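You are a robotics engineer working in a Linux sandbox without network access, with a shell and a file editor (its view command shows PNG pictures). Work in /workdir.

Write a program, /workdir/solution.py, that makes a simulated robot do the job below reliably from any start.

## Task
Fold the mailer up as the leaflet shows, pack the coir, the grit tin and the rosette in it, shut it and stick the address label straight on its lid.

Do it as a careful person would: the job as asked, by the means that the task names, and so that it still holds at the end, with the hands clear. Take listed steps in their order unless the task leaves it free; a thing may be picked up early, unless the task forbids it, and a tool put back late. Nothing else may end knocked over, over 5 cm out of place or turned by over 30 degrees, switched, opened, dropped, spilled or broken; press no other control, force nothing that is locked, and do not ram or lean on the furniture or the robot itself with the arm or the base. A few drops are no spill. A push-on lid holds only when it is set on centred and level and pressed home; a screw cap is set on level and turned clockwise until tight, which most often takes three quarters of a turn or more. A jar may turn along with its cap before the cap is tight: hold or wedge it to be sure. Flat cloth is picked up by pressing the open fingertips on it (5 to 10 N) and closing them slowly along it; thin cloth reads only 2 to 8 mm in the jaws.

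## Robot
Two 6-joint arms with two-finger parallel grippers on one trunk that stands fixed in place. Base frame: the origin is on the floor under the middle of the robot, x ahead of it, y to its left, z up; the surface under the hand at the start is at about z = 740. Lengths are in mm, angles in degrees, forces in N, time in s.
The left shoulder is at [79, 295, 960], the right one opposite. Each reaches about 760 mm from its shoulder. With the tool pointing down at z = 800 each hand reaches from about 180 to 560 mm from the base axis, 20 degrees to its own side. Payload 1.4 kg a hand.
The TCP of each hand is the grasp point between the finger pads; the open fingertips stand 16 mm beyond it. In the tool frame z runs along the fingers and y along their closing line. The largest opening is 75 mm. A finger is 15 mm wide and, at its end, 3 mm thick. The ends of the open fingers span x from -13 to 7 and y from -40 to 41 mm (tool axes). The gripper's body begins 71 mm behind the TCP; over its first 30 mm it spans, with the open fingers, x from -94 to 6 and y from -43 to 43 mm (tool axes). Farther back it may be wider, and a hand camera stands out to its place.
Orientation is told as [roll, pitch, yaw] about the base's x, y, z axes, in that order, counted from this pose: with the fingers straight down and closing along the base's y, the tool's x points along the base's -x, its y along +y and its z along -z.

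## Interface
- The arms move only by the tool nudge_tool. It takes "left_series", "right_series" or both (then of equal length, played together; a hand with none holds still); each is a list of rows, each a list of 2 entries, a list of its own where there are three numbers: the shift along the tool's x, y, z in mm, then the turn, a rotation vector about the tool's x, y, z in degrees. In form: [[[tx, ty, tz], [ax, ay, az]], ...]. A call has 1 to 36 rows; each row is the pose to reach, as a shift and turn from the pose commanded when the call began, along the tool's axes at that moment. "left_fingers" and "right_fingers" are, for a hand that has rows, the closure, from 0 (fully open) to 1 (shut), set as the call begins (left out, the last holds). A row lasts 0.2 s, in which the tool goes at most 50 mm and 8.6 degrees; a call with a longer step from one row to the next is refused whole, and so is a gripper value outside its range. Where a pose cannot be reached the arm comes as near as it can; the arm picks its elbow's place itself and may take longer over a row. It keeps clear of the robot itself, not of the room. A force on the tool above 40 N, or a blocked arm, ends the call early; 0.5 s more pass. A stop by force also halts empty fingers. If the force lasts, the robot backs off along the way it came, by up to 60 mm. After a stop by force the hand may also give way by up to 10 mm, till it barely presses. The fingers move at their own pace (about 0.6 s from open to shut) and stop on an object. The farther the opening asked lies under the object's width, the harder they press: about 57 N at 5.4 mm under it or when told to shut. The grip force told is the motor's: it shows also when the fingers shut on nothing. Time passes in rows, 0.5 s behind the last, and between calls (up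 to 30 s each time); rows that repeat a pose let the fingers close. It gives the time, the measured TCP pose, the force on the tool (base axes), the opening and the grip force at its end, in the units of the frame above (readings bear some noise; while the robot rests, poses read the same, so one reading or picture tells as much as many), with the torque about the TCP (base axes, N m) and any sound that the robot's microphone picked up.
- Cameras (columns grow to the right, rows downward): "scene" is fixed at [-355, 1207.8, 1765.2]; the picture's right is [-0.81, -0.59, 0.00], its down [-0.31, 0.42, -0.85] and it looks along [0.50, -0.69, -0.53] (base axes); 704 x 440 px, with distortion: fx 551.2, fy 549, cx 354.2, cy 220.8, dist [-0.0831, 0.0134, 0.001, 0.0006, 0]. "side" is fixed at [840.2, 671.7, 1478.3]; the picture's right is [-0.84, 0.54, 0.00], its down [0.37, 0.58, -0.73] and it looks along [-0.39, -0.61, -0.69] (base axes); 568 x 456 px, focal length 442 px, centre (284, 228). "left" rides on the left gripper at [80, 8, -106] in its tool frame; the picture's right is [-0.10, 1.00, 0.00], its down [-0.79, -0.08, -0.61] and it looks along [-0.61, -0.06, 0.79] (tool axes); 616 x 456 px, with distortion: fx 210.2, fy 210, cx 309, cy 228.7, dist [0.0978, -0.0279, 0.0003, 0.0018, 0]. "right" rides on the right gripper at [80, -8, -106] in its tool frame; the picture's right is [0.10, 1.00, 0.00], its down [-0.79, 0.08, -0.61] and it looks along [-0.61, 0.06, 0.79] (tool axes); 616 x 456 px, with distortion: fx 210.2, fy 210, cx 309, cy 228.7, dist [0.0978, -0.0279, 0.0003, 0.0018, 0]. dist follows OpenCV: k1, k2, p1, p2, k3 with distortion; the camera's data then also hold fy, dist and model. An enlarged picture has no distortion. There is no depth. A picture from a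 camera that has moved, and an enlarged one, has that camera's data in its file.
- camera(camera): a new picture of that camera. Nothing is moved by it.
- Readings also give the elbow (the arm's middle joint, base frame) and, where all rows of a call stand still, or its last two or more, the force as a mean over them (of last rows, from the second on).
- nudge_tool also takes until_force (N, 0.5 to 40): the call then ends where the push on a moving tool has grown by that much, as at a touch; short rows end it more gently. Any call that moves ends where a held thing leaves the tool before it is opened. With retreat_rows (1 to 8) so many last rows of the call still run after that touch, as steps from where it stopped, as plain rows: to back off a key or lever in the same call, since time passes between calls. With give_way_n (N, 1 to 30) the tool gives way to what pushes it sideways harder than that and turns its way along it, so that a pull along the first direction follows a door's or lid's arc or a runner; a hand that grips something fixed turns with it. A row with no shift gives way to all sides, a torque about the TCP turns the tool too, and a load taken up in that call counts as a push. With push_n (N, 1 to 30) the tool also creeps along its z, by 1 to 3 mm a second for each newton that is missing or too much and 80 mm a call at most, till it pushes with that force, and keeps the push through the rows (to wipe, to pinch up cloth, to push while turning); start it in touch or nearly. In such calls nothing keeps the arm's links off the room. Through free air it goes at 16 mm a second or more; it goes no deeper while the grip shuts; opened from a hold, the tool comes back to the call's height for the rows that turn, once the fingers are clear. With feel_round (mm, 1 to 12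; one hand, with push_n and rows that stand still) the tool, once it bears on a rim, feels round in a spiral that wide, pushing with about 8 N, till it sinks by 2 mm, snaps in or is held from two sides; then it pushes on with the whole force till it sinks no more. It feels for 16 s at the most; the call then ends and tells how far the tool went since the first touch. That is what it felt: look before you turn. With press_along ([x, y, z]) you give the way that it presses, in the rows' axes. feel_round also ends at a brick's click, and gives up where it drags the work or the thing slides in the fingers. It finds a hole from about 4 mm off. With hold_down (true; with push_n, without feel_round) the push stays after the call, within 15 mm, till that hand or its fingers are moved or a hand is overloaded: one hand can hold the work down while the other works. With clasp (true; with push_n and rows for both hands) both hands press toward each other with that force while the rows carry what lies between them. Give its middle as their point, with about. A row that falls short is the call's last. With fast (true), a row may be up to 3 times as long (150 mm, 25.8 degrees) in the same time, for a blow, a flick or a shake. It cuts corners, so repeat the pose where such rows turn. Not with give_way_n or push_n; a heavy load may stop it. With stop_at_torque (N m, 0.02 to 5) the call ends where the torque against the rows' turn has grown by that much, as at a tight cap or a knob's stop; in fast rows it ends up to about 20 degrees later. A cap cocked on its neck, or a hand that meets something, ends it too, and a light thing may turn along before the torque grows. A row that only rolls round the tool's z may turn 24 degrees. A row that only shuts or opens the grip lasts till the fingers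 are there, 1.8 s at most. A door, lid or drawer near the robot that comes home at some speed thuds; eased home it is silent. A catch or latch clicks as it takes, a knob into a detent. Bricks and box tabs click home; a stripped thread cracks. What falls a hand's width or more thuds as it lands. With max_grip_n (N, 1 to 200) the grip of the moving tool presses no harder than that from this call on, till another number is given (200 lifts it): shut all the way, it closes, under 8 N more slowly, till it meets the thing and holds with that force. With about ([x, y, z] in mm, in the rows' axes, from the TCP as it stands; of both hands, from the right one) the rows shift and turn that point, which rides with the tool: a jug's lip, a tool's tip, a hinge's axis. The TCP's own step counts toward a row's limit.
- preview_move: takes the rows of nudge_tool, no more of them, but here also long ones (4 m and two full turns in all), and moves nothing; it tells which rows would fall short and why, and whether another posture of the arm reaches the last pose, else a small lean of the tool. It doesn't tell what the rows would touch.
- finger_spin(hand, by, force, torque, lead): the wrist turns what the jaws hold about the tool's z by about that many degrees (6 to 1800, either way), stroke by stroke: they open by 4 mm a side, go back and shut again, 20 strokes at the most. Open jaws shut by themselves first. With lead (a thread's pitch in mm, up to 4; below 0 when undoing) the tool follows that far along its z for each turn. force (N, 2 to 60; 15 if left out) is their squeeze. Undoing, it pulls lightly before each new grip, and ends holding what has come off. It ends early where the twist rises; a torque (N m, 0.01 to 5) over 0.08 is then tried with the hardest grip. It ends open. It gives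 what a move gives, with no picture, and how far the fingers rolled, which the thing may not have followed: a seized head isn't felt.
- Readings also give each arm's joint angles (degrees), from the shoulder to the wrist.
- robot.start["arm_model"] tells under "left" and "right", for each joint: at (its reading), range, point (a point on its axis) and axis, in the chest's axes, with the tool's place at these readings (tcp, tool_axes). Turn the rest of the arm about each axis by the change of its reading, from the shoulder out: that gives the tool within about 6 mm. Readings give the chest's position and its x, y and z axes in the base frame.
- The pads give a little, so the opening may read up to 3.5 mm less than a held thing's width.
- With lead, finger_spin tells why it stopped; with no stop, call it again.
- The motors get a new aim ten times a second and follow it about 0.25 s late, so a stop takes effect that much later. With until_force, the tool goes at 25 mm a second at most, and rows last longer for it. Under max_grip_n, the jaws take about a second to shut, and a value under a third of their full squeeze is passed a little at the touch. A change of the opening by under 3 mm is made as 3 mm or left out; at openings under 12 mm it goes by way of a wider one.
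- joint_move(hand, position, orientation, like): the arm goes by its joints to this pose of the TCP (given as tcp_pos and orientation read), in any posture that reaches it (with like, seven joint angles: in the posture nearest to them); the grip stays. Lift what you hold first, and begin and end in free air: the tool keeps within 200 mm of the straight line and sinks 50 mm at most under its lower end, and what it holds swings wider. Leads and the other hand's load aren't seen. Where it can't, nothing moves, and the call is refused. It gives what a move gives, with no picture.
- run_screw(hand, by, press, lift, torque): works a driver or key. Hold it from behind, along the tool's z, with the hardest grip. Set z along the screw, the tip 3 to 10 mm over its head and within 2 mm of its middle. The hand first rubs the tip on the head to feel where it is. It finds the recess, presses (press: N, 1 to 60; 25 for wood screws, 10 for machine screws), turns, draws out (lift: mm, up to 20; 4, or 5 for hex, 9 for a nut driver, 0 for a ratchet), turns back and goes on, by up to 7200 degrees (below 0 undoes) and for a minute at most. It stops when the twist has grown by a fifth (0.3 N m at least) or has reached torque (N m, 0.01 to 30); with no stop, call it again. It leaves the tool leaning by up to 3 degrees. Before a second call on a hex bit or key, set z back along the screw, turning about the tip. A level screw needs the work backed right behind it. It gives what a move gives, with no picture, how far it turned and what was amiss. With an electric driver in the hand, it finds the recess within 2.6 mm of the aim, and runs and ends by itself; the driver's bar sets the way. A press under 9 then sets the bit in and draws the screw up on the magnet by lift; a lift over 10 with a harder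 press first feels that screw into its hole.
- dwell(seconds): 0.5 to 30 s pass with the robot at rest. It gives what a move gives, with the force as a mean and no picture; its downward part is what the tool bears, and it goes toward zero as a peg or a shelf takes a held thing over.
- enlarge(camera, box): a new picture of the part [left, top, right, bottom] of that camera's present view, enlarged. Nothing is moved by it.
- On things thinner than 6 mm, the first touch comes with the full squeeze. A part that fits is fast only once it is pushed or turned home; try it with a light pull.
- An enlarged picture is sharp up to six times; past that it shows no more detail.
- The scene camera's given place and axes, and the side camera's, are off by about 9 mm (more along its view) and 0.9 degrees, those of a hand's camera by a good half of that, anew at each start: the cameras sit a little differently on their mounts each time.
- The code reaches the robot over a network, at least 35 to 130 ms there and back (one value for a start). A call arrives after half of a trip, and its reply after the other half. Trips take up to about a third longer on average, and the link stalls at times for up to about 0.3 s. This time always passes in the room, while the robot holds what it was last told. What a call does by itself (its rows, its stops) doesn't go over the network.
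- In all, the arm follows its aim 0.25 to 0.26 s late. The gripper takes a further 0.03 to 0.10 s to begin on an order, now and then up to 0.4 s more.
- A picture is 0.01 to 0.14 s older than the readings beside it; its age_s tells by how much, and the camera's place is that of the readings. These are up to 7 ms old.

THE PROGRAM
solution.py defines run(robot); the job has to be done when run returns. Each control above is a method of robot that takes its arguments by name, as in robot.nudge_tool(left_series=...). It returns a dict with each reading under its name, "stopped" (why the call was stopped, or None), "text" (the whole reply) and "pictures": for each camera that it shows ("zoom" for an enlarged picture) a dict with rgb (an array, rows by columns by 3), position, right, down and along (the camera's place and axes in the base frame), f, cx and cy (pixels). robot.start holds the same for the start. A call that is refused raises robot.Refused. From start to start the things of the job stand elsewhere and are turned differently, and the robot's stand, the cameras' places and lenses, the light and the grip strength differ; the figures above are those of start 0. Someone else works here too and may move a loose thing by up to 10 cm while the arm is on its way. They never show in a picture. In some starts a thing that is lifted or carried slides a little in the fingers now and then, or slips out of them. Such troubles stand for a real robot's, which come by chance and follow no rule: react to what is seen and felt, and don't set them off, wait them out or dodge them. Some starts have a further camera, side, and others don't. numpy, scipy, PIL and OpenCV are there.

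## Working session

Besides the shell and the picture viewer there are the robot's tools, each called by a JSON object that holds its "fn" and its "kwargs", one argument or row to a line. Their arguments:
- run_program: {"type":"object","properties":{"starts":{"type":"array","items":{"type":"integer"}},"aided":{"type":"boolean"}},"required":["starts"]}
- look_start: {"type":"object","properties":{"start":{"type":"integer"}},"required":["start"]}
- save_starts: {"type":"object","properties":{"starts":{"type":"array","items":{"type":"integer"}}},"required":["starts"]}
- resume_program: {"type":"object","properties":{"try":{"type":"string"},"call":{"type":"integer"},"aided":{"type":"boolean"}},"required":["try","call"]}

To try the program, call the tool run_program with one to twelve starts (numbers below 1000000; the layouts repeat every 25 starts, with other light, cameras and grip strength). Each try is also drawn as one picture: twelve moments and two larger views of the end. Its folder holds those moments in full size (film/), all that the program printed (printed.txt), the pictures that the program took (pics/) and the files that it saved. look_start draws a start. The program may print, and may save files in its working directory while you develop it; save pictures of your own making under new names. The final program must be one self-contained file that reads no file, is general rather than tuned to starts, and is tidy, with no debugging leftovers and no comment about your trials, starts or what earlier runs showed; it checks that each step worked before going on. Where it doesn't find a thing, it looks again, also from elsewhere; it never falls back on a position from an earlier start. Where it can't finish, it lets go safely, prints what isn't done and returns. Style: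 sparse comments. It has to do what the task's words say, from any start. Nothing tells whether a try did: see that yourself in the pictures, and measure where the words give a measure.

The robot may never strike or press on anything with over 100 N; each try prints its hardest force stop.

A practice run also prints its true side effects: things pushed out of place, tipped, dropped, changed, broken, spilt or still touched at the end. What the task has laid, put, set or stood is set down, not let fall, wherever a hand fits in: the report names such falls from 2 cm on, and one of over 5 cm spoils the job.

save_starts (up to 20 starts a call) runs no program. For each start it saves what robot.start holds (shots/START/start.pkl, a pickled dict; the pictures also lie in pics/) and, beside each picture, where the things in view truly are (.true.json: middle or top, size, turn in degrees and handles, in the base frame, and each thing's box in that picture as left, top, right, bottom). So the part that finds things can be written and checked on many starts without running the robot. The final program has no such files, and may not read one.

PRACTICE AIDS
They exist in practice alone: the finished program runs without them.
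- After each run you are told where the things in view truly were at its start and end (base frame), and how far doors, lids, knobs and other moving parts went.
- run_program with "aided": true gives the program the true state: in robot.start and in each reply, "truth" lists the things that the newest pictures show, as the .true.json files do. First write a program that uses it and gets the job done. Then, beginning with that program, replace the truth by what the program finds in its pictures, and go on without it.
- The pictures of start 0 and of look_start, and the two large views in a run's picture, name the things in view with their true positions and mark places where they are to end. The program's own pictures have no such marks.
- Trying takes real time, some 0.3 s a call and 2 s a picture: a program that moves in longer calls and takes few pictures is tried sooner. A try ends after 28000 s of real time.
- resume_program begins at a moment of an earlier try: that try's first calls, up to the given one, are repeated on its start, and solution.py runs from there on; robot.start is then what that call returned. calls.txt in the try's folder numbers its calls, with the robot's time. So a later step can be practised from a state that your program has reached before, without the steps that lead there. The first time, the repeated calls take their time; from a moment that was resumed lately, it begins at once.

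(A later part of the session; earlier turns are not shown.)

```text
truly, at the start (base frame, mm): mailer middle [357.0, 59.0, 741.0], turned -109.0 degrees; coir middle [546.0, 377.0, 760.0], turned -99.0 degrees; mailer inside top [361.0, 58.0, 743.0], turned -109.0 degrees; grit tin middle [462.0, 390.0, 760.0], turned -99.0 degrees; rosette middle [379.0, 404.0, 766.0], turned -99.0 degrees; address label middle [418.0, -331.0, 815.0], turned -70.0 degrees; mailer left front ear middle [307.0, 213.0, 741.0], turned to -0.0 degrees (shut 90.0, open 0.0); mailer left wall top middle [414.0, 226.0, 741.0], turned to 0.0 degrees (shut 90.0, open 0.0); mailer left inner wall middle [426.0, 261.0, 741.0], turned to 0.0 degrees (shut 90.0, open 0.0); mailer left outer wall middle [402.0, 190.0, 741.0], turned to 0.0 degrees (shut 90.0, open 0.0); mailer right front ear middle [223.0, -31.0, 741.0], turned to -0.0 degrees (shut 90.0, open 0.0); mailer right outer wall middle [312.0, -71.0, 741.0], turned to 0.0 degrees (shut 90.0, open 0.0); mailer right wall top middle [300.0, -107.0, 741.0], turned to 0.0 degrees (shut 90.0, open 0.0); mailer right inner wall middle [288.0, -142.0, 741.0], turned to 0.0 degrees (shut 90.0, open 0.0); goods board middle [462.0, 390.0, 744.0], turned -99.0 degrees; mailer front wall middle [264.0, 91.0, 741.0], turned to 0.0 degrees (shut 90.0, open 0.0)
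truly, at the end (base frame, mm): mailer middle [415.0, -3.0, 741.0], turned -69.0 degrees; coir middle [429.0, -53.0, 754.0], turned 109.0 degrees; grit tin middle [406.0, 8.0, 754.0], turned -137.0 degrees; rosette middle [390.0, 54.0, 760.0], turned -122.0 degrees; address label middle [415.0, -2.0, 810.0], turned -69.0 degrees; mailer left wall top middle [380.0, 91.0, 811.0], turned to 81.6 degrees (shut 90.0, open 0.0); mailer right wall top middle [451.0, -96.0, 811.0], turned to 77.1 degrees (shut 90.0, open 0.0); label feeder middle [452.0, -318.0, 777.0], turned -70.0 degrees; mailer right front ear middle [417.0, -109.0, 775.0], turned to 89.6 degrees (shut 90.0, open 0.0); mailer left outer wall middle [379.0, 94.0, 776.0], turned to 89.7 degrees (shut 90.0, open 0.0); mailer left front ear middle [347.0, 78.0, 775.0], turned to 89.6 degrees (shut 90.0, open 0.0); mailer left lid wing middle [383.0, 84.0, 782.0], turned to 89.2 degrees (shut 90.0, open 0.0); mailer left inner wall middle [381.0, 87.0, 777.0], turned to 97.8 degrees (shut 90.0, open 0.0); mailer right outer wall middle [452.0, -100.0, 776.0], turned to 89.7 degrees (shut 90.0, open 0.0); mailer right lid wing middle [448.0, -89.0, 782.0], turned to 89.2 degrees (shut 90.0, open 0.0); mailer right inner wall middle [449.0, -93.0, 778.0], turned to 102.2 degrees (shut 90.0, open 0.0)
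truly, parts that move: mailer left front ear turns from 90 (shut) to 0 (open) degrees: -0 at the start, -0 to 172 on the way, 89.6 at the end; mailer left wall top turns from 90 (shut) to 0 (open) degrees: 0 at the start, 0 to 98.9 on the way, 81.6 at the end; mailer left inner wall turns from 90 (shut) to 0 (open) degrees: 0 at the start, -0.1 to 110.3 on the way, 97.8 at the end; mailer left outer wall turns from 90 (shut) to 0 (open) degrees: 0 at the start, -0.3 to 90.4 on the way, 89.7 at the end; mailer right front ear turns from 90 (shut) to 0 (open) degrees: -0 at the start, -1.3 to 168.9 on the way, 89.6 at the end; mailer right outer wall turns from 90 (shut) to 0 (open) degrees: 0 at the start, 0 to 90.5 on the way, 89.7 at the end; mailer right wall top turns from 90 (shut) to 0 (open) degrees: 0 at the start, -1.5 to 80.4 on the way, 77.1 at the end; mailer right inner wall turns from 90 (shut) to 0 (open) degrees: 0 at the start, -1.5 to 113.3 on the way, 102.2 at the end

start 1004: the program ran to its end; ended at 944 s after 431 calls; force stops 4, the hardest at 41 N; side effects: none; picture: runs/183_start1004/film.png
truly, at the start (base frame, mm): mailer middle [327.0, 143.0, 741.0], turned -83.0 degrees; coir middle [260.0, 475.0, 760.0], turned 78.0 degrees; mailer inside top [331.0, 144.0, 743.0], turned -83.0 degrees; grit tin middle [343.0, 457.0, 760.0], turned 78.0 degrees; rosette middle [424.0, 438.0, 766.0], turned 78.0 degrees; address label middle [394.0, -254.0, 815.0], turned -61.0 degrees; mailer left wall top middle [304.0, 317.0, 741.0], turned to 0.0 degrees (shut 90.0, open 0.0); mailer right front ear middle [247.0, 3.0, 741.0], turned to -0.0 degrees (shut 90.0, open 0.0); mailer left inner wall middle [299.0,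 354.0, 741.0], turned to 0.0 degrees (shut 90.0, open 0.0); mailer left outer wall middle [309.0, 280.0, 741.0], turned to 0.0 degrees (shut 90.0, open 0.0); mailer right outer wall middle [345.0, 6.0, 741.0], turned to 0.0 degrees (shut 90.0, open 0.0); mailer left front ear middle [214.0, 258.0, 741.0], turned to -0.0 degrees (shut 90.0, open 0.0); mailer front wall middle [230.0, 130.0, 741.0], turned to 0.0 degrees (shut 90.0, open 0.0); mailer right wall top middle [350.0, -31.0, 741.0], turned to 0.0 degrees (shut 90.0, open 0.0); mailer left back ear middle [407.0, 283.0, 741.0], turned to 0.0 degrees (shut 90.0, open 0.0); mailer right inner wall middle [355.0, -68.0, 741.0], turned to 0.0 degrees (shut 90.0, open 0.0)
truly, at the end (base frame, mm): mailer middle [391.0, 114.0, 741.0], turned -83.0 degrees; coir middle [260.0, 475.0, 760.0], turned 78.0 degrees; mailer inside top [395.0, 114.0, 743.0], turned -83.0 degrees; grit tin middle [343.0, 457.0, 760.0], turned 78.0 degrees; rosette middle [424.0, 438.0, 766.0], turned 78.0 degrees; address label middle [394.0, -254.0, 815.0], turned -61.0 degrees; mailer left front ear middle [323.0, 206.0, 785.0], turned to 90.5 degrees (shut 90.0, open 0.0); mailer left back ear middle [457.0, 225.0, 783.0], turned to 86.2 degrees (shut 90.0, open 0.0); mailer front wall middle [310.0, 104.0, 771.0], turned to 59.2 degrees (shut 90.0, open 0.0); mailer left outer wall middle [374.0, 251.0, 742.0], turned to 0.0 degrees (shut 90.0, open 0.0); mailer left wall top middle [370.0, 288.0, 742.0], turned to 0.1 degrees (shut 90.0, open 0.0); mailer left lid wing middle [522.0, 249.0, 835.0], turned to -2.4 degrees (shut 90.0, open 0.0); mailer right front ear middle [326.0, -24.0, 770.0], turned to -1.1 degrees (shut 90.0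, open 0.0); mailer left inner wall middle [365.0, 325.0, 742.0], turned to 0.1 degrees (shut 90.0, open 0.0); mailer right inner wall middle [418.0, -98.0, 743.0], turned to 0.6 degrees (shut 90.0, open 0.0); label feeder middle [427.0, -236.0, 777.0], turned -61.0 degrees
truly, parts that move: mailer left wall top turns from 90 (shut) to 0 (open) degrees: 0 at the start, 0 to 0.5 on the way, 0.1 at the end; mailer right front ear turns from 90 (shut) to 0 (open) degrees: -0 at the start, -1.4 to 0.9 on the way, -1.1 at the end; mailer left inner wall turns from 90 (shut) to 0 (open) degrees: 0 at the start, 0 to 0.3 on the way, 0.1 at the end; mailer left outer wall turns from 90 (shut) to 0 (open) degrees: 0 at the start, 0 to 3.2 on the way, 0 at the end; mailer right outer wall turns from 90 (shut) to 0 (open) degrees: 0 at the start, -3.7 to 2.7 on the way, 0.4 at the end; mailer left front ear turns from 90 (shut) to 0 (open) degrees: -0 at the start, -0 to 172 on the way, 90.5 at the end; mailer front wall turns from 90 (shut) to 0 (open) degrees: 0 at the start, 0 to 101.3 on the way, 59.2 at the end; mailer right wall top turns from 90 (shut) to 0 (open) degrees: 0 at the start, -1.3 to 0.8 on the way, 0.6 at the end
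raising the back wall: a hand did not get through: out of reach
the front wall, the ears and the first side wall: the left back ear does not stay in
the front wall, the ears and the first side wall: the left back ear does not stay in
the front wall, the ears and the first side wall: the ears do not hold the walls up
not done: the front wall, the ears and the first side wall; the second side wall; setting the box down; packing; shutting the box; sticking the label on; pressing the label down

start 1005: the program ran to its end; ended at 955 s after 587 calls; force stops 0; side effects: none; picture: runs/183_start1005/film.png
truly, at the start (base frame, mm): mailer middle [341.0, -81.0, 741.0], turned -101.0 degrees; coir middle [320.0, 235.0, 760.0], turned -179.0 degrees; mailer inside top [345.0, -82.0, 743.0], turned -101.0 degrees; grit tin middle [318.0, 320.0, 760.0], turned -179.0 degrees; rosette middle [318.0, 403.0, 766.0], turned -179.0 degrees; address label middle [375.0, -444.0, 815.0], turned -119.0 degrees; mailer left inner wall middle [381.0, 128.0, 741.0], turned to 0.0 degrees (shut 90.0, open 0.0); mailer left wall top middle [374.0, 91.0, 741.0], turned to 0.0 degrees (shut 90.0, open 0.0); mailer left outer wall middle [367.0, 54.0, 741.0], turned to 0.0 degrees (shut 90.0, open 0.0); mailer left front ear middle [270.0, 63.0, 741.0], turned to -0.0 degrees (shut 90.0, open 0.0); goods board middle [318.0, 320.0, 744.0], turned -179.0 degrees; mailer front wall middle [245.0, -63.0, 741.0], turned to 0.0 degrees (shut 90.0, open 0.0); mailer left back ear middle [461.0, 27.0, 741.0], turned to 0.0 degrees (shut 90.0, open 0.0); mailer right front ear middle [222.0, -190.0, 741.0], turned to -0.0 degrees (shut 90.0, open 0.0); mailer right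 outer wall middle [316.0, -217.0, 741.0], turned to 0.0 degrees (shut 90.0, open 0.0); mailer right wall top middle [309.0, -254.0, 741.0], turned to 0.0 degrees (shut 90.0, open 0.0)
truly, at the end (base frame, mm): mailer middle [416.0, 41.0, 741.0], turned -79.0 degrees; coir middle [424.0, -11.0, 754.0], turned 101.0 degrees; mailer inside top [420.0, 42.0, 743.0], turned -79.0 degrees; grit tin middle [415.0, 49.0, 754.0], turned 165.0 degrees; rosette middle [398.0, 105.0, 760.0], turned 164.0 degrees; address label middle [415.0, 45.0, 810.0], turned -80.0 degrees; mailer right wall top middle [435.0, -57.0, 811.0], turned to 80.8 degrees (shut 90.0, open 0.0); mailer left wall top middle [396.0, 139.0, 811.0], turned to 78.3 degrees (shut 90.0, open 0.0); mailer right front ear middle [401.0, -64.0, 775.0], turned to 89.6 degrees (shut 90.0, open 0.0); mailer right outer wall middle [436.0, -60.0, 776.0], turned to 89.7 degrees (shut 90.0, open 0.0); mailer left front ear middle [362.0, 133.0, 775.0], turned to 89.6 degrees (shut 90.0, open 0.0); mailer right lid wing middle [434.0, -49.0, 782.0], turned to 89.2 degrees (shut 90.0, open 0.0); mailer right inner wall middle [435.0, -53.0, 778.0], turned to 98.5 degrees (shut 90.0, open 0.0); mailer left outer wall middle [396.0, 143.0, 776.0], turned to 89.7 degrees (shut 90.0, open 0.0); mailer left lid wing middle [398.0, 132.0, 782.0], turned to 89.2 degrees (shut 90.0, open 0.0); mailer left inner wall middle [397.0, 136.0, 778.0], turned to 101.0 degrees (shut 90.0, open 0.0)
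truly, parts that move: mailer left inner wall turns from 90 (shut) to 0 (open) degrees: 0 at the start, -1.2 to 110.7 on the way, 101 at the end; mailer left wall top turns from 90 (shut) to 0 (open) degrees: 0 at the start, -1.1 to 81.4 on the way, 78.3 at the end; mailer left outer wall turns from 90 (shut) to 0 (open) degrees: 0 at the start, 0 to 90.4 on the way, 89.7 at the end; mailer left front ear turns from 90 (shut) to 0 (open) degrees: -0 at the start, -2.1 to 164 on the way, 89.6 at the end; mailer front wall turns from 90 (shut) to 0 (open) degrees: 0 at the start, 0 to 91.1 on the way, 89.3 at the end; mailer left back ear turns from 90 (shut) to 0 (open) degrees: 0 at the start, -78.6 to 172 on the way, 89.6 at the end; mailer right front ear turns from 90 (shut) to 0 (open) degrees: -0 at the start, -0 to 172 on the way, 89.6 at the end; mailer right outer wall turns from 90 (shut) to 0 (open) degrees: 0 at the start, -0.1 to 90.4 on the way, 89.7 at the end

start 1006: the program ran to its end; ended at 1050 s after 612 calls; force stops 1, the hardest at 41 N; side effects: none; picture: runs/183_start1006/film.png
truly, at the start (base frame, mm): mailer middle [356.0, -95.0, 741.0], turned -105.0 degrees; coir middle [531.0, 401.0, 760.0], turned -29.0 degrees; mailer inside top [360.0, -96.0, 743.0], turned -105.0 degrees; grit tin middle [490.0, 326.0, 760.0], turned -29.0 degrees; rosette middle [449.0, 254.0, 766.0], turned -29.0 degrees; address label middle [437.0, -374.0, 815.0], turned -112.0 degrees; mailer front wall middle [261.0, -70.0, 741.0], turned to 0.0 degrees (shut 90.0, open 0.0); mailer right outer wall middle [322.0, -229.0, 741.0], turned to 0.0 degrees (shut 90.0, open 0.0); mailer right front ear middle [230.0, -195.0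, 741.0], turned to -0.0 degrees (shut 90.0, open 0.0); mailer back wall middle [452.0, -120.0, 741.0], turned to -0.0 degrees (shut 90.0, open 0.0); mailer right wall top middle [312.0, -265.0, 741.0], turned to 0.0 degrees (shut 90.0, open 0.0); mailer right back ear middle [418.0, -244.0, 741.0], turned to 0.0 degrees (shut 90.0, open 0.0); mailer left front ear middle [295.0, 54.0, 741.0], turned to -0.0 degrees (shut 90.0, open 0.0); mailer left outer wall middle [391.0, 39.0, 741.0], turned to 0.0 degrees (shut 90.0, open 0.0); mailer right inner wall middle [303.0, -301.0, 741.0], turned to 0.0 degrees (shut 90.0, open 0.0); mailer left back ear middle [483.0, 5.0, 741.0], turned to 0.0 degrees (shut 90.0, open 0.0)
truly, at the end (base frame, mm): mailer middle [411.0, 31.0, 741.0], turned -81.0 degrees; coir middle [418.0, -25.0, 754.0], turned -79.0 degrees; mailer inside top [415.0, 32.0, 743.0], turned -81.0 degrees; grit tin middle [407.0, 32.0, 764.0], turned -79.0 degrees; rosette middle [396.0, 90.0, 760.0], turned -46.0 degrees; address label middle [411.0, 32.0, 810.0], turned -82.0 degrees; mailer right wall top middle [426.0, -68.0, 811.0], turned to 85.4 degrees (shut 90.0, open 0.0); mailer left wall top middle [395.0, 130.0, 811.0], turned to 84.1 degrees (shut 90.0, open 0.0); mailer right front ear middle [391.0, -74.0, 775.0], turned to 89.6 degrees (shut 90.0, open 0.0); mailer right outer wall middle [427.0, -71.0, 776.0], turned to 89.6 degrees (shut 90.0, open 0.0); mailer left front ear middle [360.0, 124.0, 775.0], turned to 89.6 degrees (shut 90.0, open 0.0); mailer right lid wing middle [426.0, -60.0, 782.0], turned to 89.2 degrees (shut 90.0, open 0.0); mailer right inner wall middle [426.0, -64.0, 777.0], turned to 93.9 degrees (shut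 90.0, open 0.0); mailer left outer wall middle [394.0, 133.0, 776.0], turned to 89.6 degrees (shut 90.0, open 0.0); mailer left lid wing middle [397.0, 122.0, 782.0], turned to 89.2 degrees (shut 90.0, open 0.0); mailer left inner wall middle [396.0, 126.0, 777.0], turned to 95.3 degrees (shut 90.0, open 0.0)
truly, parts that move: mailer front wall turns from 90 (shut) to 0 (open) degrees: 0 at the start, 0 to 93.9 on the way, 89.3 at the end; mailer right outer wall turns from 90 (shut) to 0 (open) degrees: 0 at the start, -0.1 to 90.4 on the way, 89.6 at the end; mailer right front ear turns from 90 (shut) to 0 (open) degrees: -0 at the start, -0 to 172 on the way, 89.6 at the end; mailer back wall turns from 90 (shut) to 0 (open) degrees: -0 at the start, -0.1 to 162.1 on the way, 91 at the end; mailer right wall top turns from 90 (shut) to 0 (open) degrees: 0 at the start, -12.5 to 99.2 on the way, 85.4 at the end; mailer right back ear turns from 90 (shut) to 0 (open) degrees: 0 at the start, -77.6 to 172 on the way, 89.6 at the end; mailer left front ear turns from 90 (shut) to 0 (open) degrees: -0 at the start, -1.5 to 161.5 on the way, 89.6 at the end; mailer left outer wall turns from 90 (shut) to 0 (open) degrees: 0 at the start, -0.1 to 90.4 on the way, 89.6 at the end

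start 1007: the program ran to its end; ended at 1009 s after 589 calls; force stops 1, the hardest at 41 N; side effects: none; picture: runs/183_start1007/film.png
truly, at the start (base frame, mm): mailer middle [361.0, 91.0, 741.0], turned -71.0 degrees; coir middle [435.0, 462.0, 760.0], turned -81.0 degrees; mailer inside top [365.0, 92.0, 743.0], turned -71.0 degrees; grit tin middle [351.0, 448.0, 760.0], turned -81.0 degrees; rosette middle [268.0, 436.0, 766.0], turned -81.0 degrees; address label middle [455.0, -295.0, 815.0], turned -108.0 degrees; mailer front wall middle [268.0, 59.0, 741.0], turned to 0.0 degrees (shut 90.0, open 0.0); mailer right front ear middle [310.0, -63.0, 741.0], turned to -0.0 degrees (shut 90.0, open 0.0); goods board middle [351.0, 448.0, 744.0], turned -81.0 degrees; mailer left front ear middle [228.0, 181.0, 741.0], turned to -0.0 degrees (shut 90.0, open 0.0); mailer right outer wall middle [405.0, -40.0, 741.0], turned to 0.0 degrees (shut 90.0, open 0.0); mailer left inner wall middle [293.0, 292.0, 741.0], turned to 0.0 degrees (shut 90.0, open 0.0); mailer right wall top middle [417.0, -76.0, 741.0], turned to 0.0 degrees (shut 90.0, open 0.0); mailer left outer wall middle [317.0, 221.0, 741.0], turned to 0.0 degrees (shut 90.0, open 0.0); mailer back wall middle [455.0, 122.0, 741.0], turned to -0.0 degrees (shut 90.0, open 0.0); mailer left wall top middle [305.0, 257.0, 741.0], turned to 0.0 degrees (shut 90.0, open 0.0)
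truly, at the end (base frame, mm): mailer middle [420.0, 3.0, 741.0], turned -73.0 degrees; coir middle [431.0, -50.0, 754.0], turned 107.0 degrees; mailer inside top [424.0, 4.0, 743.0], turned -73.0 degrees; grit tin middle [415.0, 10.0, 754.0], turned -107.0 degrees; rosette middle [400.0, 64.0, 760.0], turned -107.0 degrees; address label middle [419.0, 4.0, 810.0], turned -72.0 degrees; mailer left wall top middle [390.0, 99.0, 811.0], turned to 82.8 degrees (shut 90.0, open 0.0); mailer right wall top middle [449.0, -93.0, 811.0], turned to 80.5 degrees (shut 90.0, open 0.0); mailer right front ear middle [415.0, -103.0, 775.0], turned to 89.6 degrees (shut 90.0, open 0.0); mailer left front ear middle [357.0, 88.0, 775.0], turned to 89.6 degrees (shut 90.0, open 0.0); mailer left outer wall middle [389.0, 102.0, 776.0], turned to 89.6 degrees (shut 90.0, open 0.0); label feeder middle [490.0, -307.0, 777.0], turned -108.0 degrees; mailer left lid wing middle [393.0, 92.0, 782.0], turned to 89.2 degrees (shut 90.0, open 0.0); mailer left inner wall middle [392.0, 95.0, 777.0], turned to 96.6 degrees (shut 90.0, open 0.0); mailer right outer wall middle [450.0, -96.0, 776.0], turned to 89.7 degrees (shut 90.0, open 0.0); mailer right lid wing middle [448.0, -85.0, 782.0], turned to 89.2 degrees (shut 90.0, open 0.0)
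truly, parts that move: mailer front wall turns from 90 (shut) to 0 (open) degrees: 0 at the start, 0 to 91 on the way, 89.3 at the end; mailer right front ear turns from 90 (shut) to 0 (open) degrees: -0 at the start, -1.5 to 163.4 on the way, 89.6 at the end; mailer left front ear turns from 90 (shut) to 0 (open) degrees: -0 at the start, -0 to 172 on the way, 89.6 at the end; mailer right outer wall turns from 90 (shut) to 0 (open) degrees: 0 at the start, 0 to 90.4 on the way, 89.7 at the end; mailer left inner wall turns from 90 (shut) to 0 (open) degrees: 0 at the start, -7.9 to 109.7 on the way, 96.6 at the end; mailer right wall top turns from 90 (shut) to 0 (open) degrees: 0 at the start, 0 to 93.5 on the way, 80.5 at the end; mailer left outer wall turns from 90 (shut) to 0 (open) degrees: 0 at the start, -0.3 to 90.4 on the way, 89.6 at the end; mailer back wall turns from 90 (shut) to 0 (open) degrees: -0 at the start, -0.2 to 162.6 on the way, 91 at the end

start 1008: the program ran to its end; ended at 1003 s after 587 calls; force stops 0; side effects: none; picture: runs/183_start1008/film.png
truly, at the start (base frame, mm): mailer middle [404.0, 69.0, 741.0], turned -93.0 degrees; coir middle [586.0, 349.0, 760.0], turned -100.0 degrees; mailer inside top [408.0, 68.0, 743.0], turned -93.0 degrees; grit tin middle [502.0, 363.0, 760.0], turned -100.0 degrees; rosette middle [421.0, 378.0, 766.0], turned -100.0 degrees; address label middle [476.0, -360.0, 815.0], turned -95.0 degrees; label feeder middle [513.0, -364.0, 777.0], turned -95.0 degrees; mailer right inner wall middle [392.0, -144.0, 741.0], turned to 0.0 degrees (shut 90.0, open 0.0); mailer right wall top middle [394.0, -107.0, 741.0], turned to 0.0 degrees (shut 90.0, open 0.0);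 goods board middle [502.0, 363.0, 744.0], turned -100.0 degrees; mailer right front ear middle [299.0, -54.0, 741.0], turned to -0.0 degrees (shut 90.0, open 0.0); mailer right outer wall middle [396.0, -69.0, 741.0], turned to 0.0 degrees (shut 90.0, open 0.0); mailer left inner wall middle [416.0, 281.0, 741.0], turned to 0.0 degrees (shut 90.0, open 0.0); mailer left wall top middle [414.0, 244.0, 741.0], turned to 0.0 degrees (shut 90.0, open 0.0); mailer right back ear middle [493.0, -65.0, 741.0], turned to 0.0 degrees (shut 90.0, open 0.0); mailer left front ear middle [314.0, 203.0, 741.0], turned to -0.0 degrees (shut 90.0, open 0.0)
truly, at the end (base frame, mm): mailer middle [409.0, 4.0, 741.0], turned -71.0 degrees; coir middle [425.0, -43.0, 754.0], turned 112.0 degrees; mailer inside top [412.0, 6.0, 743.0], turned -71.0 degrees; grit tin middle [404.0, 18.0, 754.0], turned -140.0 degrees; rosette middle [387.0, 64.0, 760.0], turned -110.0 degrees; address label middle [408.0, 6.0, 811.0], turned -71.0 degrees; mailer left wall top middle [375.0, 99.0, 811.0], turned to 80.8 degrees (shut 90.0, open 0.0); mailer right wall top middle [442.0, -90.0, 811.0], turned to 87.2 degrees (shut 90.0, open 0.0); mailer right front ear middle [408.0, -102.0, 775.0], turned to 89.6 degrees (shut 90.0, open 0.0); mailer left front ear middle [342.0, 87.0, 775.0], turned to 89.6 degrees (shut 90.0, open 0.0); mailer left outer wall middle [374.0, 102.0, 776.0], turned to 89.7 degrees (shut 90.0, open 0.0); mailer left lid wing middle [378.0, 92.0, 782.0], turned to 89.2 degrees (shut 90.0, open 0.0); mailer left inner wall middle [376.0, 95.0, 778.0], turned to 98.5 degrees (shut 90.0, open 0.0); mailer right outer wall middle [443.0, -93.0, 776.0], turned to 89.6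 degrees (shut 90.0, open 0.0); mailer right lid wing middle [440.0, -83.0, 782.0], turned to 89.2 degrees (shut 90.0, open 0.0); mailer right inner wall middle [441.0, -87.0, 777.0], turned to 92.2 degrees (shut 90.0, open 0.0)
truly, parts that move: mailer right inner wall turns from 90 (shut) to 0 (open) degrees: 0 at the start, 0 to 112.3 on the way, 92.2 at the end; mailer right wall top turns from 90 (shut) to 0 (open) degrees: 0 at the start, 0 to 91.2 on the way, 87.2 at the end; mailer right front ear turns from 90 (shut) to 0 (open) degrees: -0 at the start, -3 to 166.6 on the way, 89.6 at the end; mailer right outer wall turns from 90 (shut) to 0 (open) degrees: 0 at the start, -0.1 to 90.4 on the way, 89.6 at the end; mailer left inner wall turns from 90 (shut) to 0 (open) degrees: 0 at the start, -4.8 to 110 on the way, 98.5 at the end; mailer left wall top turns from 90 (shut) to 0 (open) degrees: 0 at the start, -4.4 to 98.2 on the way, 80.8 at the end; mailer right back ear turns from 90 (shut) to 0 (open) degrees: 0 at the start, -78.8 to 172 on the way, 89.6 at the end; mailer left front ear turns from 90 (shut) to 0 (open) degrees: -0 at the start, -0 to 172 on the way, 89.6 at the end

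start 1009: the program ran to its end; ended at 1072 s after 651 calls; force stops 2, the hardest at 45 N; side effects: none; picture: runs/183_start1009/film.png
truly, at the start (base frame, mm): mailer middle [307.0, 79.0, 741.0], turned -104.0 degrees; coir middle [228.0, 423.0, 760.0], turned 115.0 degrees; mailer inside top [311.0, 78.0, 743.0], turned -104.0 degrees; grit tin middle [305.0, 459.0, 760.0], turned 115.0 degrees; rosette middle [381.0, 493.0, 766.0], turned 115.0 degrees; address label middle [387.0, -243.0, 815.0], turned -76.0 degrees; goods board middle [305.0, 459.0, 744.0], turned 115.0 degrees; mailer right outer wall middle [273.0, -55.0, 741.0], turned to 0.0 degrees (shut 90.0, open 0.0); mailer front wall middle [212.0, 103.0, 741.0], turned to 0.0 degrees (shut 90.0, open 0.0); mailer right front ear middle [181.0, -22.0, 741.0], turned to -0.0 degrees (shut 90.0, open 0.0); mailer left inner wall middle [360.0, 286.0, 741.0], turned to 0.0 degrees (shut 90.0, open 0.0); mailer right wall top middle [264.0, -92.0, 741.0], turned to 0.0 degrees (shut 90.0, open 0.0); mailer back wall middle [403.0, 55.0, 741.0], turned to -0.0 degrees (shut 90.0, open 0.0); mailer right back ear middle [370.0, -70.0, 741.0], turned to 0.0 degrees (shut 90.0, open 0.0); mailer left wall top middle [350.0, 249.0, 741.0], turned to 0.0 degrees (shut 90.0, open 0.0); mailer right inner wall middle [255.0, -128.0, 741.0], turned to 0.0 degrees (shut 90.0, open 0.0)
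truly, at the end (base frame, mm): mailer middle [419.0, 10.0, 741.0], turned -83.0 degrees; coir middle [426.0, -42.0, 754.0], turned 98.0 degrees; mailer inside top [423.0, 11.0, 743.0], turned -83.0 degrees; grit tin middle [419.0, 21.0, 754.0], turned 73.0 degrees; rosette middle [411.0, 74.0, 760.0], turned 78.0 degrees; address label middle [421.0, 9.0, 810.0], turned -83.0 degrees; label feeder middle [423.0, -237.0, 777.0], turned -77.0 degrees; mailer right wall top middle [431.0, -89.0, 811.0], turned to 82.2 degrees (shut 90.0, open 0.0); mailer left wall top middle [406.0, 110.0, 811.0], turned to 81.4 degrees (shut 90.0, open 0.0); mailer left front ear middle [371.0, 105.0, 775.0], turned to 89.6 degrees (shut 90.0, open 0.0); mailer left outer wall middle [406.0, 113.0, 776.0], turned to 89.7 degrees (shut 90.0, open 0.0); mailer right outer wall middle [431.0, -93.0, 776.0], turned to 89.7 degrees (shut 90.0, open 0.0); mailer left lid wing middle [408.0, 102.0, 782.0], turned to 89.2 degrees (shut 90.0, open 0.0); mailer right lid wing middle [431.0, -81.0, 782.0], turned to 89.2 degrees (shut 90.0, open 0.0); mailer left inner wall middle [407.0, 106.0, 778.0], turned to 98.0 degrees (shut 90.0, open 0.0); mailer right inner wall middle [431.0, -86.0, 777.0], turned to 97.1 degrees (shut 90.0, open 0.0)
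truly, parts that move: mailer right outer wall turns from 90 (shut) to 0 (open) degrees: 0 at the start, -3.8 to 90.4 on the way, 89.7 at the end; mailer front wall turns from 90 (shut) to 0 (open) degrees: 0 at the start, 0 to 94.9 on the way, 89.4 at the end; mailer right front ear turns from 90 (shut) to 0 (open) degrees: -0 at the start, -0 to 164.4 on the way, 89.6 at the end; mailer left inner wall turns from 90 (shut) to 0 (open) degrees: 0 at the start, -0.4 to 104 on the way, 98 at the end; mailer right wall top turns from 90 (shut) to 0 (open) degrees: 0 at the start, -1.4 to 98 on the way, 82.2 at the end; mailer back wall turns from 90 (shut) to 0 (open) degrees: -0 at the start, -0.1 to 155.1 on the way, 91 at the end; mailer right back ear turns from 90 (shut) to 0 (open) degrees: 0 at the start, -54.4 to 172 on the way, 89.6 at the end; mailer left wall top turns from 90 (shut) to 0 (open) degrees: 0 at the start, -0.4 to 99.5 on the way, 81.4 at the end

start 1010: the program ran to its end; ended at 1078 s after 623 calls; force stops 0; side effects: none; picture: runs/183_start1010/film.png
truly, at the start (base frame, mm): mailer middle [325.0, -55.0, 741.0], turned -112.0 degrees; coir middle [519.0, 325.0, 760.0], turned -105.0 degrees; mailer inside top [328.0, -56.0, 743.0], turned -112.0 degrees; grit tin middle [437.0, 347.0, 760.0], turned -105.0 degrees; rosette middle [357.0, 370.0, 766.0], turned -105.0 degrees; address label middle [379.0, -363.0, 815.0], turned -82.0 degrees; mailer back wall middle [416.0, -91.0, 741.0], turned to -0.0 degrees (shut 90.0, open 0.0); mailer right outer wall middle [274.0, -183.0, 741.0], turned to 0.0 degrees (shut 90.0, open 0.0); mailer left inner wall middle [403.0, 143.0, 741.0], turned to 0.0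 degrees (shut 90.0, open 0.0); mailer front wall middle [233.0, -19.0, 741.0], turned to 0.0 degrees (shut 90.0, open 0.0); mailer left wall top middle [390.0, 109.0, 741.0], turned to 0.0 degrees (shut 90.0, open 0.0); mailer right back ear middle [367.0, -210.0, 741.0], turned to 0.0 degrees (shut 90.0, open 0.0); mailer left front ear middle [282.0, 101.0, 741.0], turned to -0.0 degrees (shut 90.0, open 0.0); mailer right front ear middle [187.0, -139.0, 741.0], turned to -0.0 degrees (shut 90.0, open 0.0); mailer right wall top middle [260.0, -218.0, 741.0], turned to 0.0 degrees (shut 90.0, open 0.0); mailer left outer wall middle [376.0, 73.0, 741.0], turned to 0.0 degrees (shut 90.0, open 0.0)
truly, at the end (base frame, mm): mailer middle [415.0, -13.0, 741.0], turned -79.0 degrees; coir middle [423.0, -60.0, 754.0], turned 101.0 degrees; mailer inside top [419.0, -13.0, 743.0], turned -79.0 degrees; grit tin middle [414.0, -1.0, 754.0], turned -136.0 degrees; rosette middle [398.0, 51.0, 759.0], turned 41.0 degrees; address label middle [414.0, -9.0, 810.0], turned -77.0 degrees; mailer left wall top middle [395.0, 85.0, 811.0], turned to 81.3 degrees (shut 90.0, open 0.0); mailer right wall top middle [435.0, -112.0, 811.0], turned to 77.4 degrees (shut 90.0, open 0.0); mailer left front ear middle [360.0, 78.0, 775.0], turned to 89.6 degrees (shut 90.0, open 0.0); mailer left outer wall middle [395.0, 88.0, 776.0], turned to 89.7 degrees (shut 90.0, open 0.0); mailer left lid wing middle [397.0, 77.0, 782.0], turned to 89.2 degrees (shut 90.0, open 0.0); mailer left inner wall middle [396.0, 81.0, 778.0], turned to 98.0 degrees (shut 90.0, open 0.0); label feeder middle [416.0, -357.0, 777.0], turned -82.0 degrees; mailer right outer wall middle [436.0, -115.0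, 776.0], turned to 89.7 degrees (shut 90.0, open 0.0); mailer right lid wing middle [434.0, -104.0, 782.0], turned to 89.2 degrees (shut 90.0, open 0.0); mailer right inner wall middle [434.0, -108.0, 778.0], turned to 101.8 degrees (shut 90.0, open 0.0)
truly, parts that move: mailer back wall turns from 90 (shut) to 0 (open) degrees: -0 at the start, -0.1 to 163 on the way, 91 at the end; mailer right outer wall turns from 90 (shut) to 0 (open) degrees: 0 at the start, -0.1 to 90.4 on the way, 89.7 at the end; mailer left inner wall turns from 90 (shut) to 0 (open) degrees: 0 at the start, 0 to 102.5 on the way, 98 at the end; mailer front wall turns from 90 (shut) to 0 (open) degrees: 0 at the start, 0 to 89.9 on the way, 89.3 at the end; mailer left wall top turns from 90 (shut) to 0 (open) degrees: 0 at the start, 0 to 99.1 on the way, 81.3 at the end; mailer right back ear turns from 90 (shut) to 0 (open) degrees: 0 at the start, -78.8 to 172 on the way, 89.6 at the end; mailer left front ear turns from 90 (shut) to 0 (open) degrees: -0 at the start, -0 to 172 on the way, 89.6 at the end; mailer right front ear turns from 90 (shut) to 0 (open) degrees: -0 at the start, -0 to 163.7 on the way, 89.6 at the end

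start 1011: the program ran to its end; ended at 971 s after 555 calls; force stops 1, the hardest at 43 N; side effects: none; picture: runs/183_start1011/film.png
truly, at the start (base frame, mm): mailer middle [296.0, 68.0, 741.0], turned -123.0 degrees; coir middle [444.0, 429.0, 760.0], turned -90.0 degrees; mailer inside top [299.0, 66.0, 743.0], turned -123.0 degrees; grit tin middle [359.0, 429.0, 760.0], turned -90.0 degrees; rosette middle [275.0, 430.0, 766.0], turned -90.0 degrees; address label middle [365.0, -290.0, 815.0], turned -79.0 degrees; mailer right outer wall middle [221.0, -48.0, 741.0], turned to 0.0 degrees (shut 90.0, open 0.0); mailer left front ear middle [283.0, 229.0, 741.0], turned to -0.0 degrees (shut 90.0, open 0.0); mailer back wall middle [379.0, 15.0, 741.0], turned to -0.0 degrees (shut 90.0, open 0.0); mailer front wall middle [213.0, 121.0, 741.0], turned to 0.0 degrees (shut 90.0, open 0.0); mailer right back ear middle [308.0, -93.0, 741.0], turned to 0.0 degrees (shut 90.0, open 0.0); mailer right wall top middle [201.0, -80.0, 741.0], turned to 0.0 degrees (shut 90.0, open 0.0); mailer right front ear middle [144.0, 12.0, 741.0], turned to -0.0 degrees (shut 90.0, open 0.0); goods board middle [359.0, 429.0, 744.0], turned -90.0 degrees; mailer right inner wall middle [181.0, -111.0, 741.0], turned to 0.0 degrees (shut 90.0, open 0.0); mailer left inner wall middle [410.0, 248.0, 741.0], turned to 0.0 degrees (shut 90.0, open 0.0)
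truly, at the end (base frame, mm): mailer middle [426.0, 0.0, 741.0], turned -94.0 degrees; coir middle [416.0, -47.0, 754.0], turned 86.0 degrees; grit tin middle [426.0, 11.0, 754.0], turned -139.0 degrees; rosette middle [427.0, 67.0, 760.0], turned -120.0 degrees; address label middle [365.0, -290.0, 815.0], turned -79.0 degrees; mailer tuck flap middle [365.0, 4.0, 797.0], turned to 97.8 degrees (shut 90.0, open 0.0); mailer lid middle [427.0, 0.0, 819.0], turned to 80.8 degrees (shut 90.0, open 0.0); mailer front wall middle [362.0, 4.0, 776.0], turned to 90.0 degrees (shut 90.0, open 0.0); mailer left wall top middle [433.0, 100.0, 811.0], turned to 85.2 degrees (shut 90.0, open 0.0); mailer left lid wing middle [429.0, 92.0, 794.0], turned to 89.0 degrees (shut 90.0, open 0.0); mailer left front ear middle [398.0, 102.0, 775.0], turned to 89.6 degrees (shut 90.0, open 0.0); mailer left inner wall middle [433.0, 96.0, 777.0], turned to 94.2 degrees (shut 90.0, open 0.0); mailer left outer wall middle [433.0, 103.0, 776.0], turned to 89.6 degrees (shut 90.0, open 0.0); mailer right wall top middle [419.0, -100.0, 811.0], turned to 83.7 degrees (shut 90.0, open 0.0); mailer right lid wing middle [416.0, -92.0, 794.0], turned to 89.0 degrees (shut 90.0, open 0.0); mailer left back ear middle [467.0, 97.0, 774.0], turned to 89.6 degrees (shut 90.0, open 0.0)
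truly, parts that move: mailer right outer wall turns from 90 (shut) to 0 (open) degrees: 0 at the start, 0 to 90.4 on the way, 89.6 at the end; mailer left front ear turns from 90 (shut) to 0 (open) degrees: -0 at the start, -0 to 172 on the way, 89.6 at the end; mailer back wall turns from 90 (shut) to 0 (open) degrees: -0 at the start, -0.1 to 162.8 on the way, 91 at the end; mailer front wall turns from 90 (shut) to 0 (open) degrees: 0 at the start, 0 to 95.9 on the way, 90 at the end; mailer right back ear turns from 90 (shut) to 0 (open) degrees: 0 at the start, -78.8 to 169 on the way, 89.6 at the end; mailer right wall top turns from 90 (shut) to 0 (open) degrees: 0 at the start, -0.1 to 89.4 on the way, 83.7 at the end; mailer right front ear turns from 90 (shut) to 0 (open) degrees: -0 at the start, -0 to 172 on the way, 89.6 at the end; mailer right inner wall turns from 90 (shut) to 0 (open) degrees: 0 at the start, -0.3 to 115.4 on the way, 95.6 at the end
shutting the box: the lid does not stay shut
shutting the box: a hand did not get through: out of reach
shutting the box: a hand did not get through: out of reach
not done: shutting the box; sticking the label on; pressing the label down
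```

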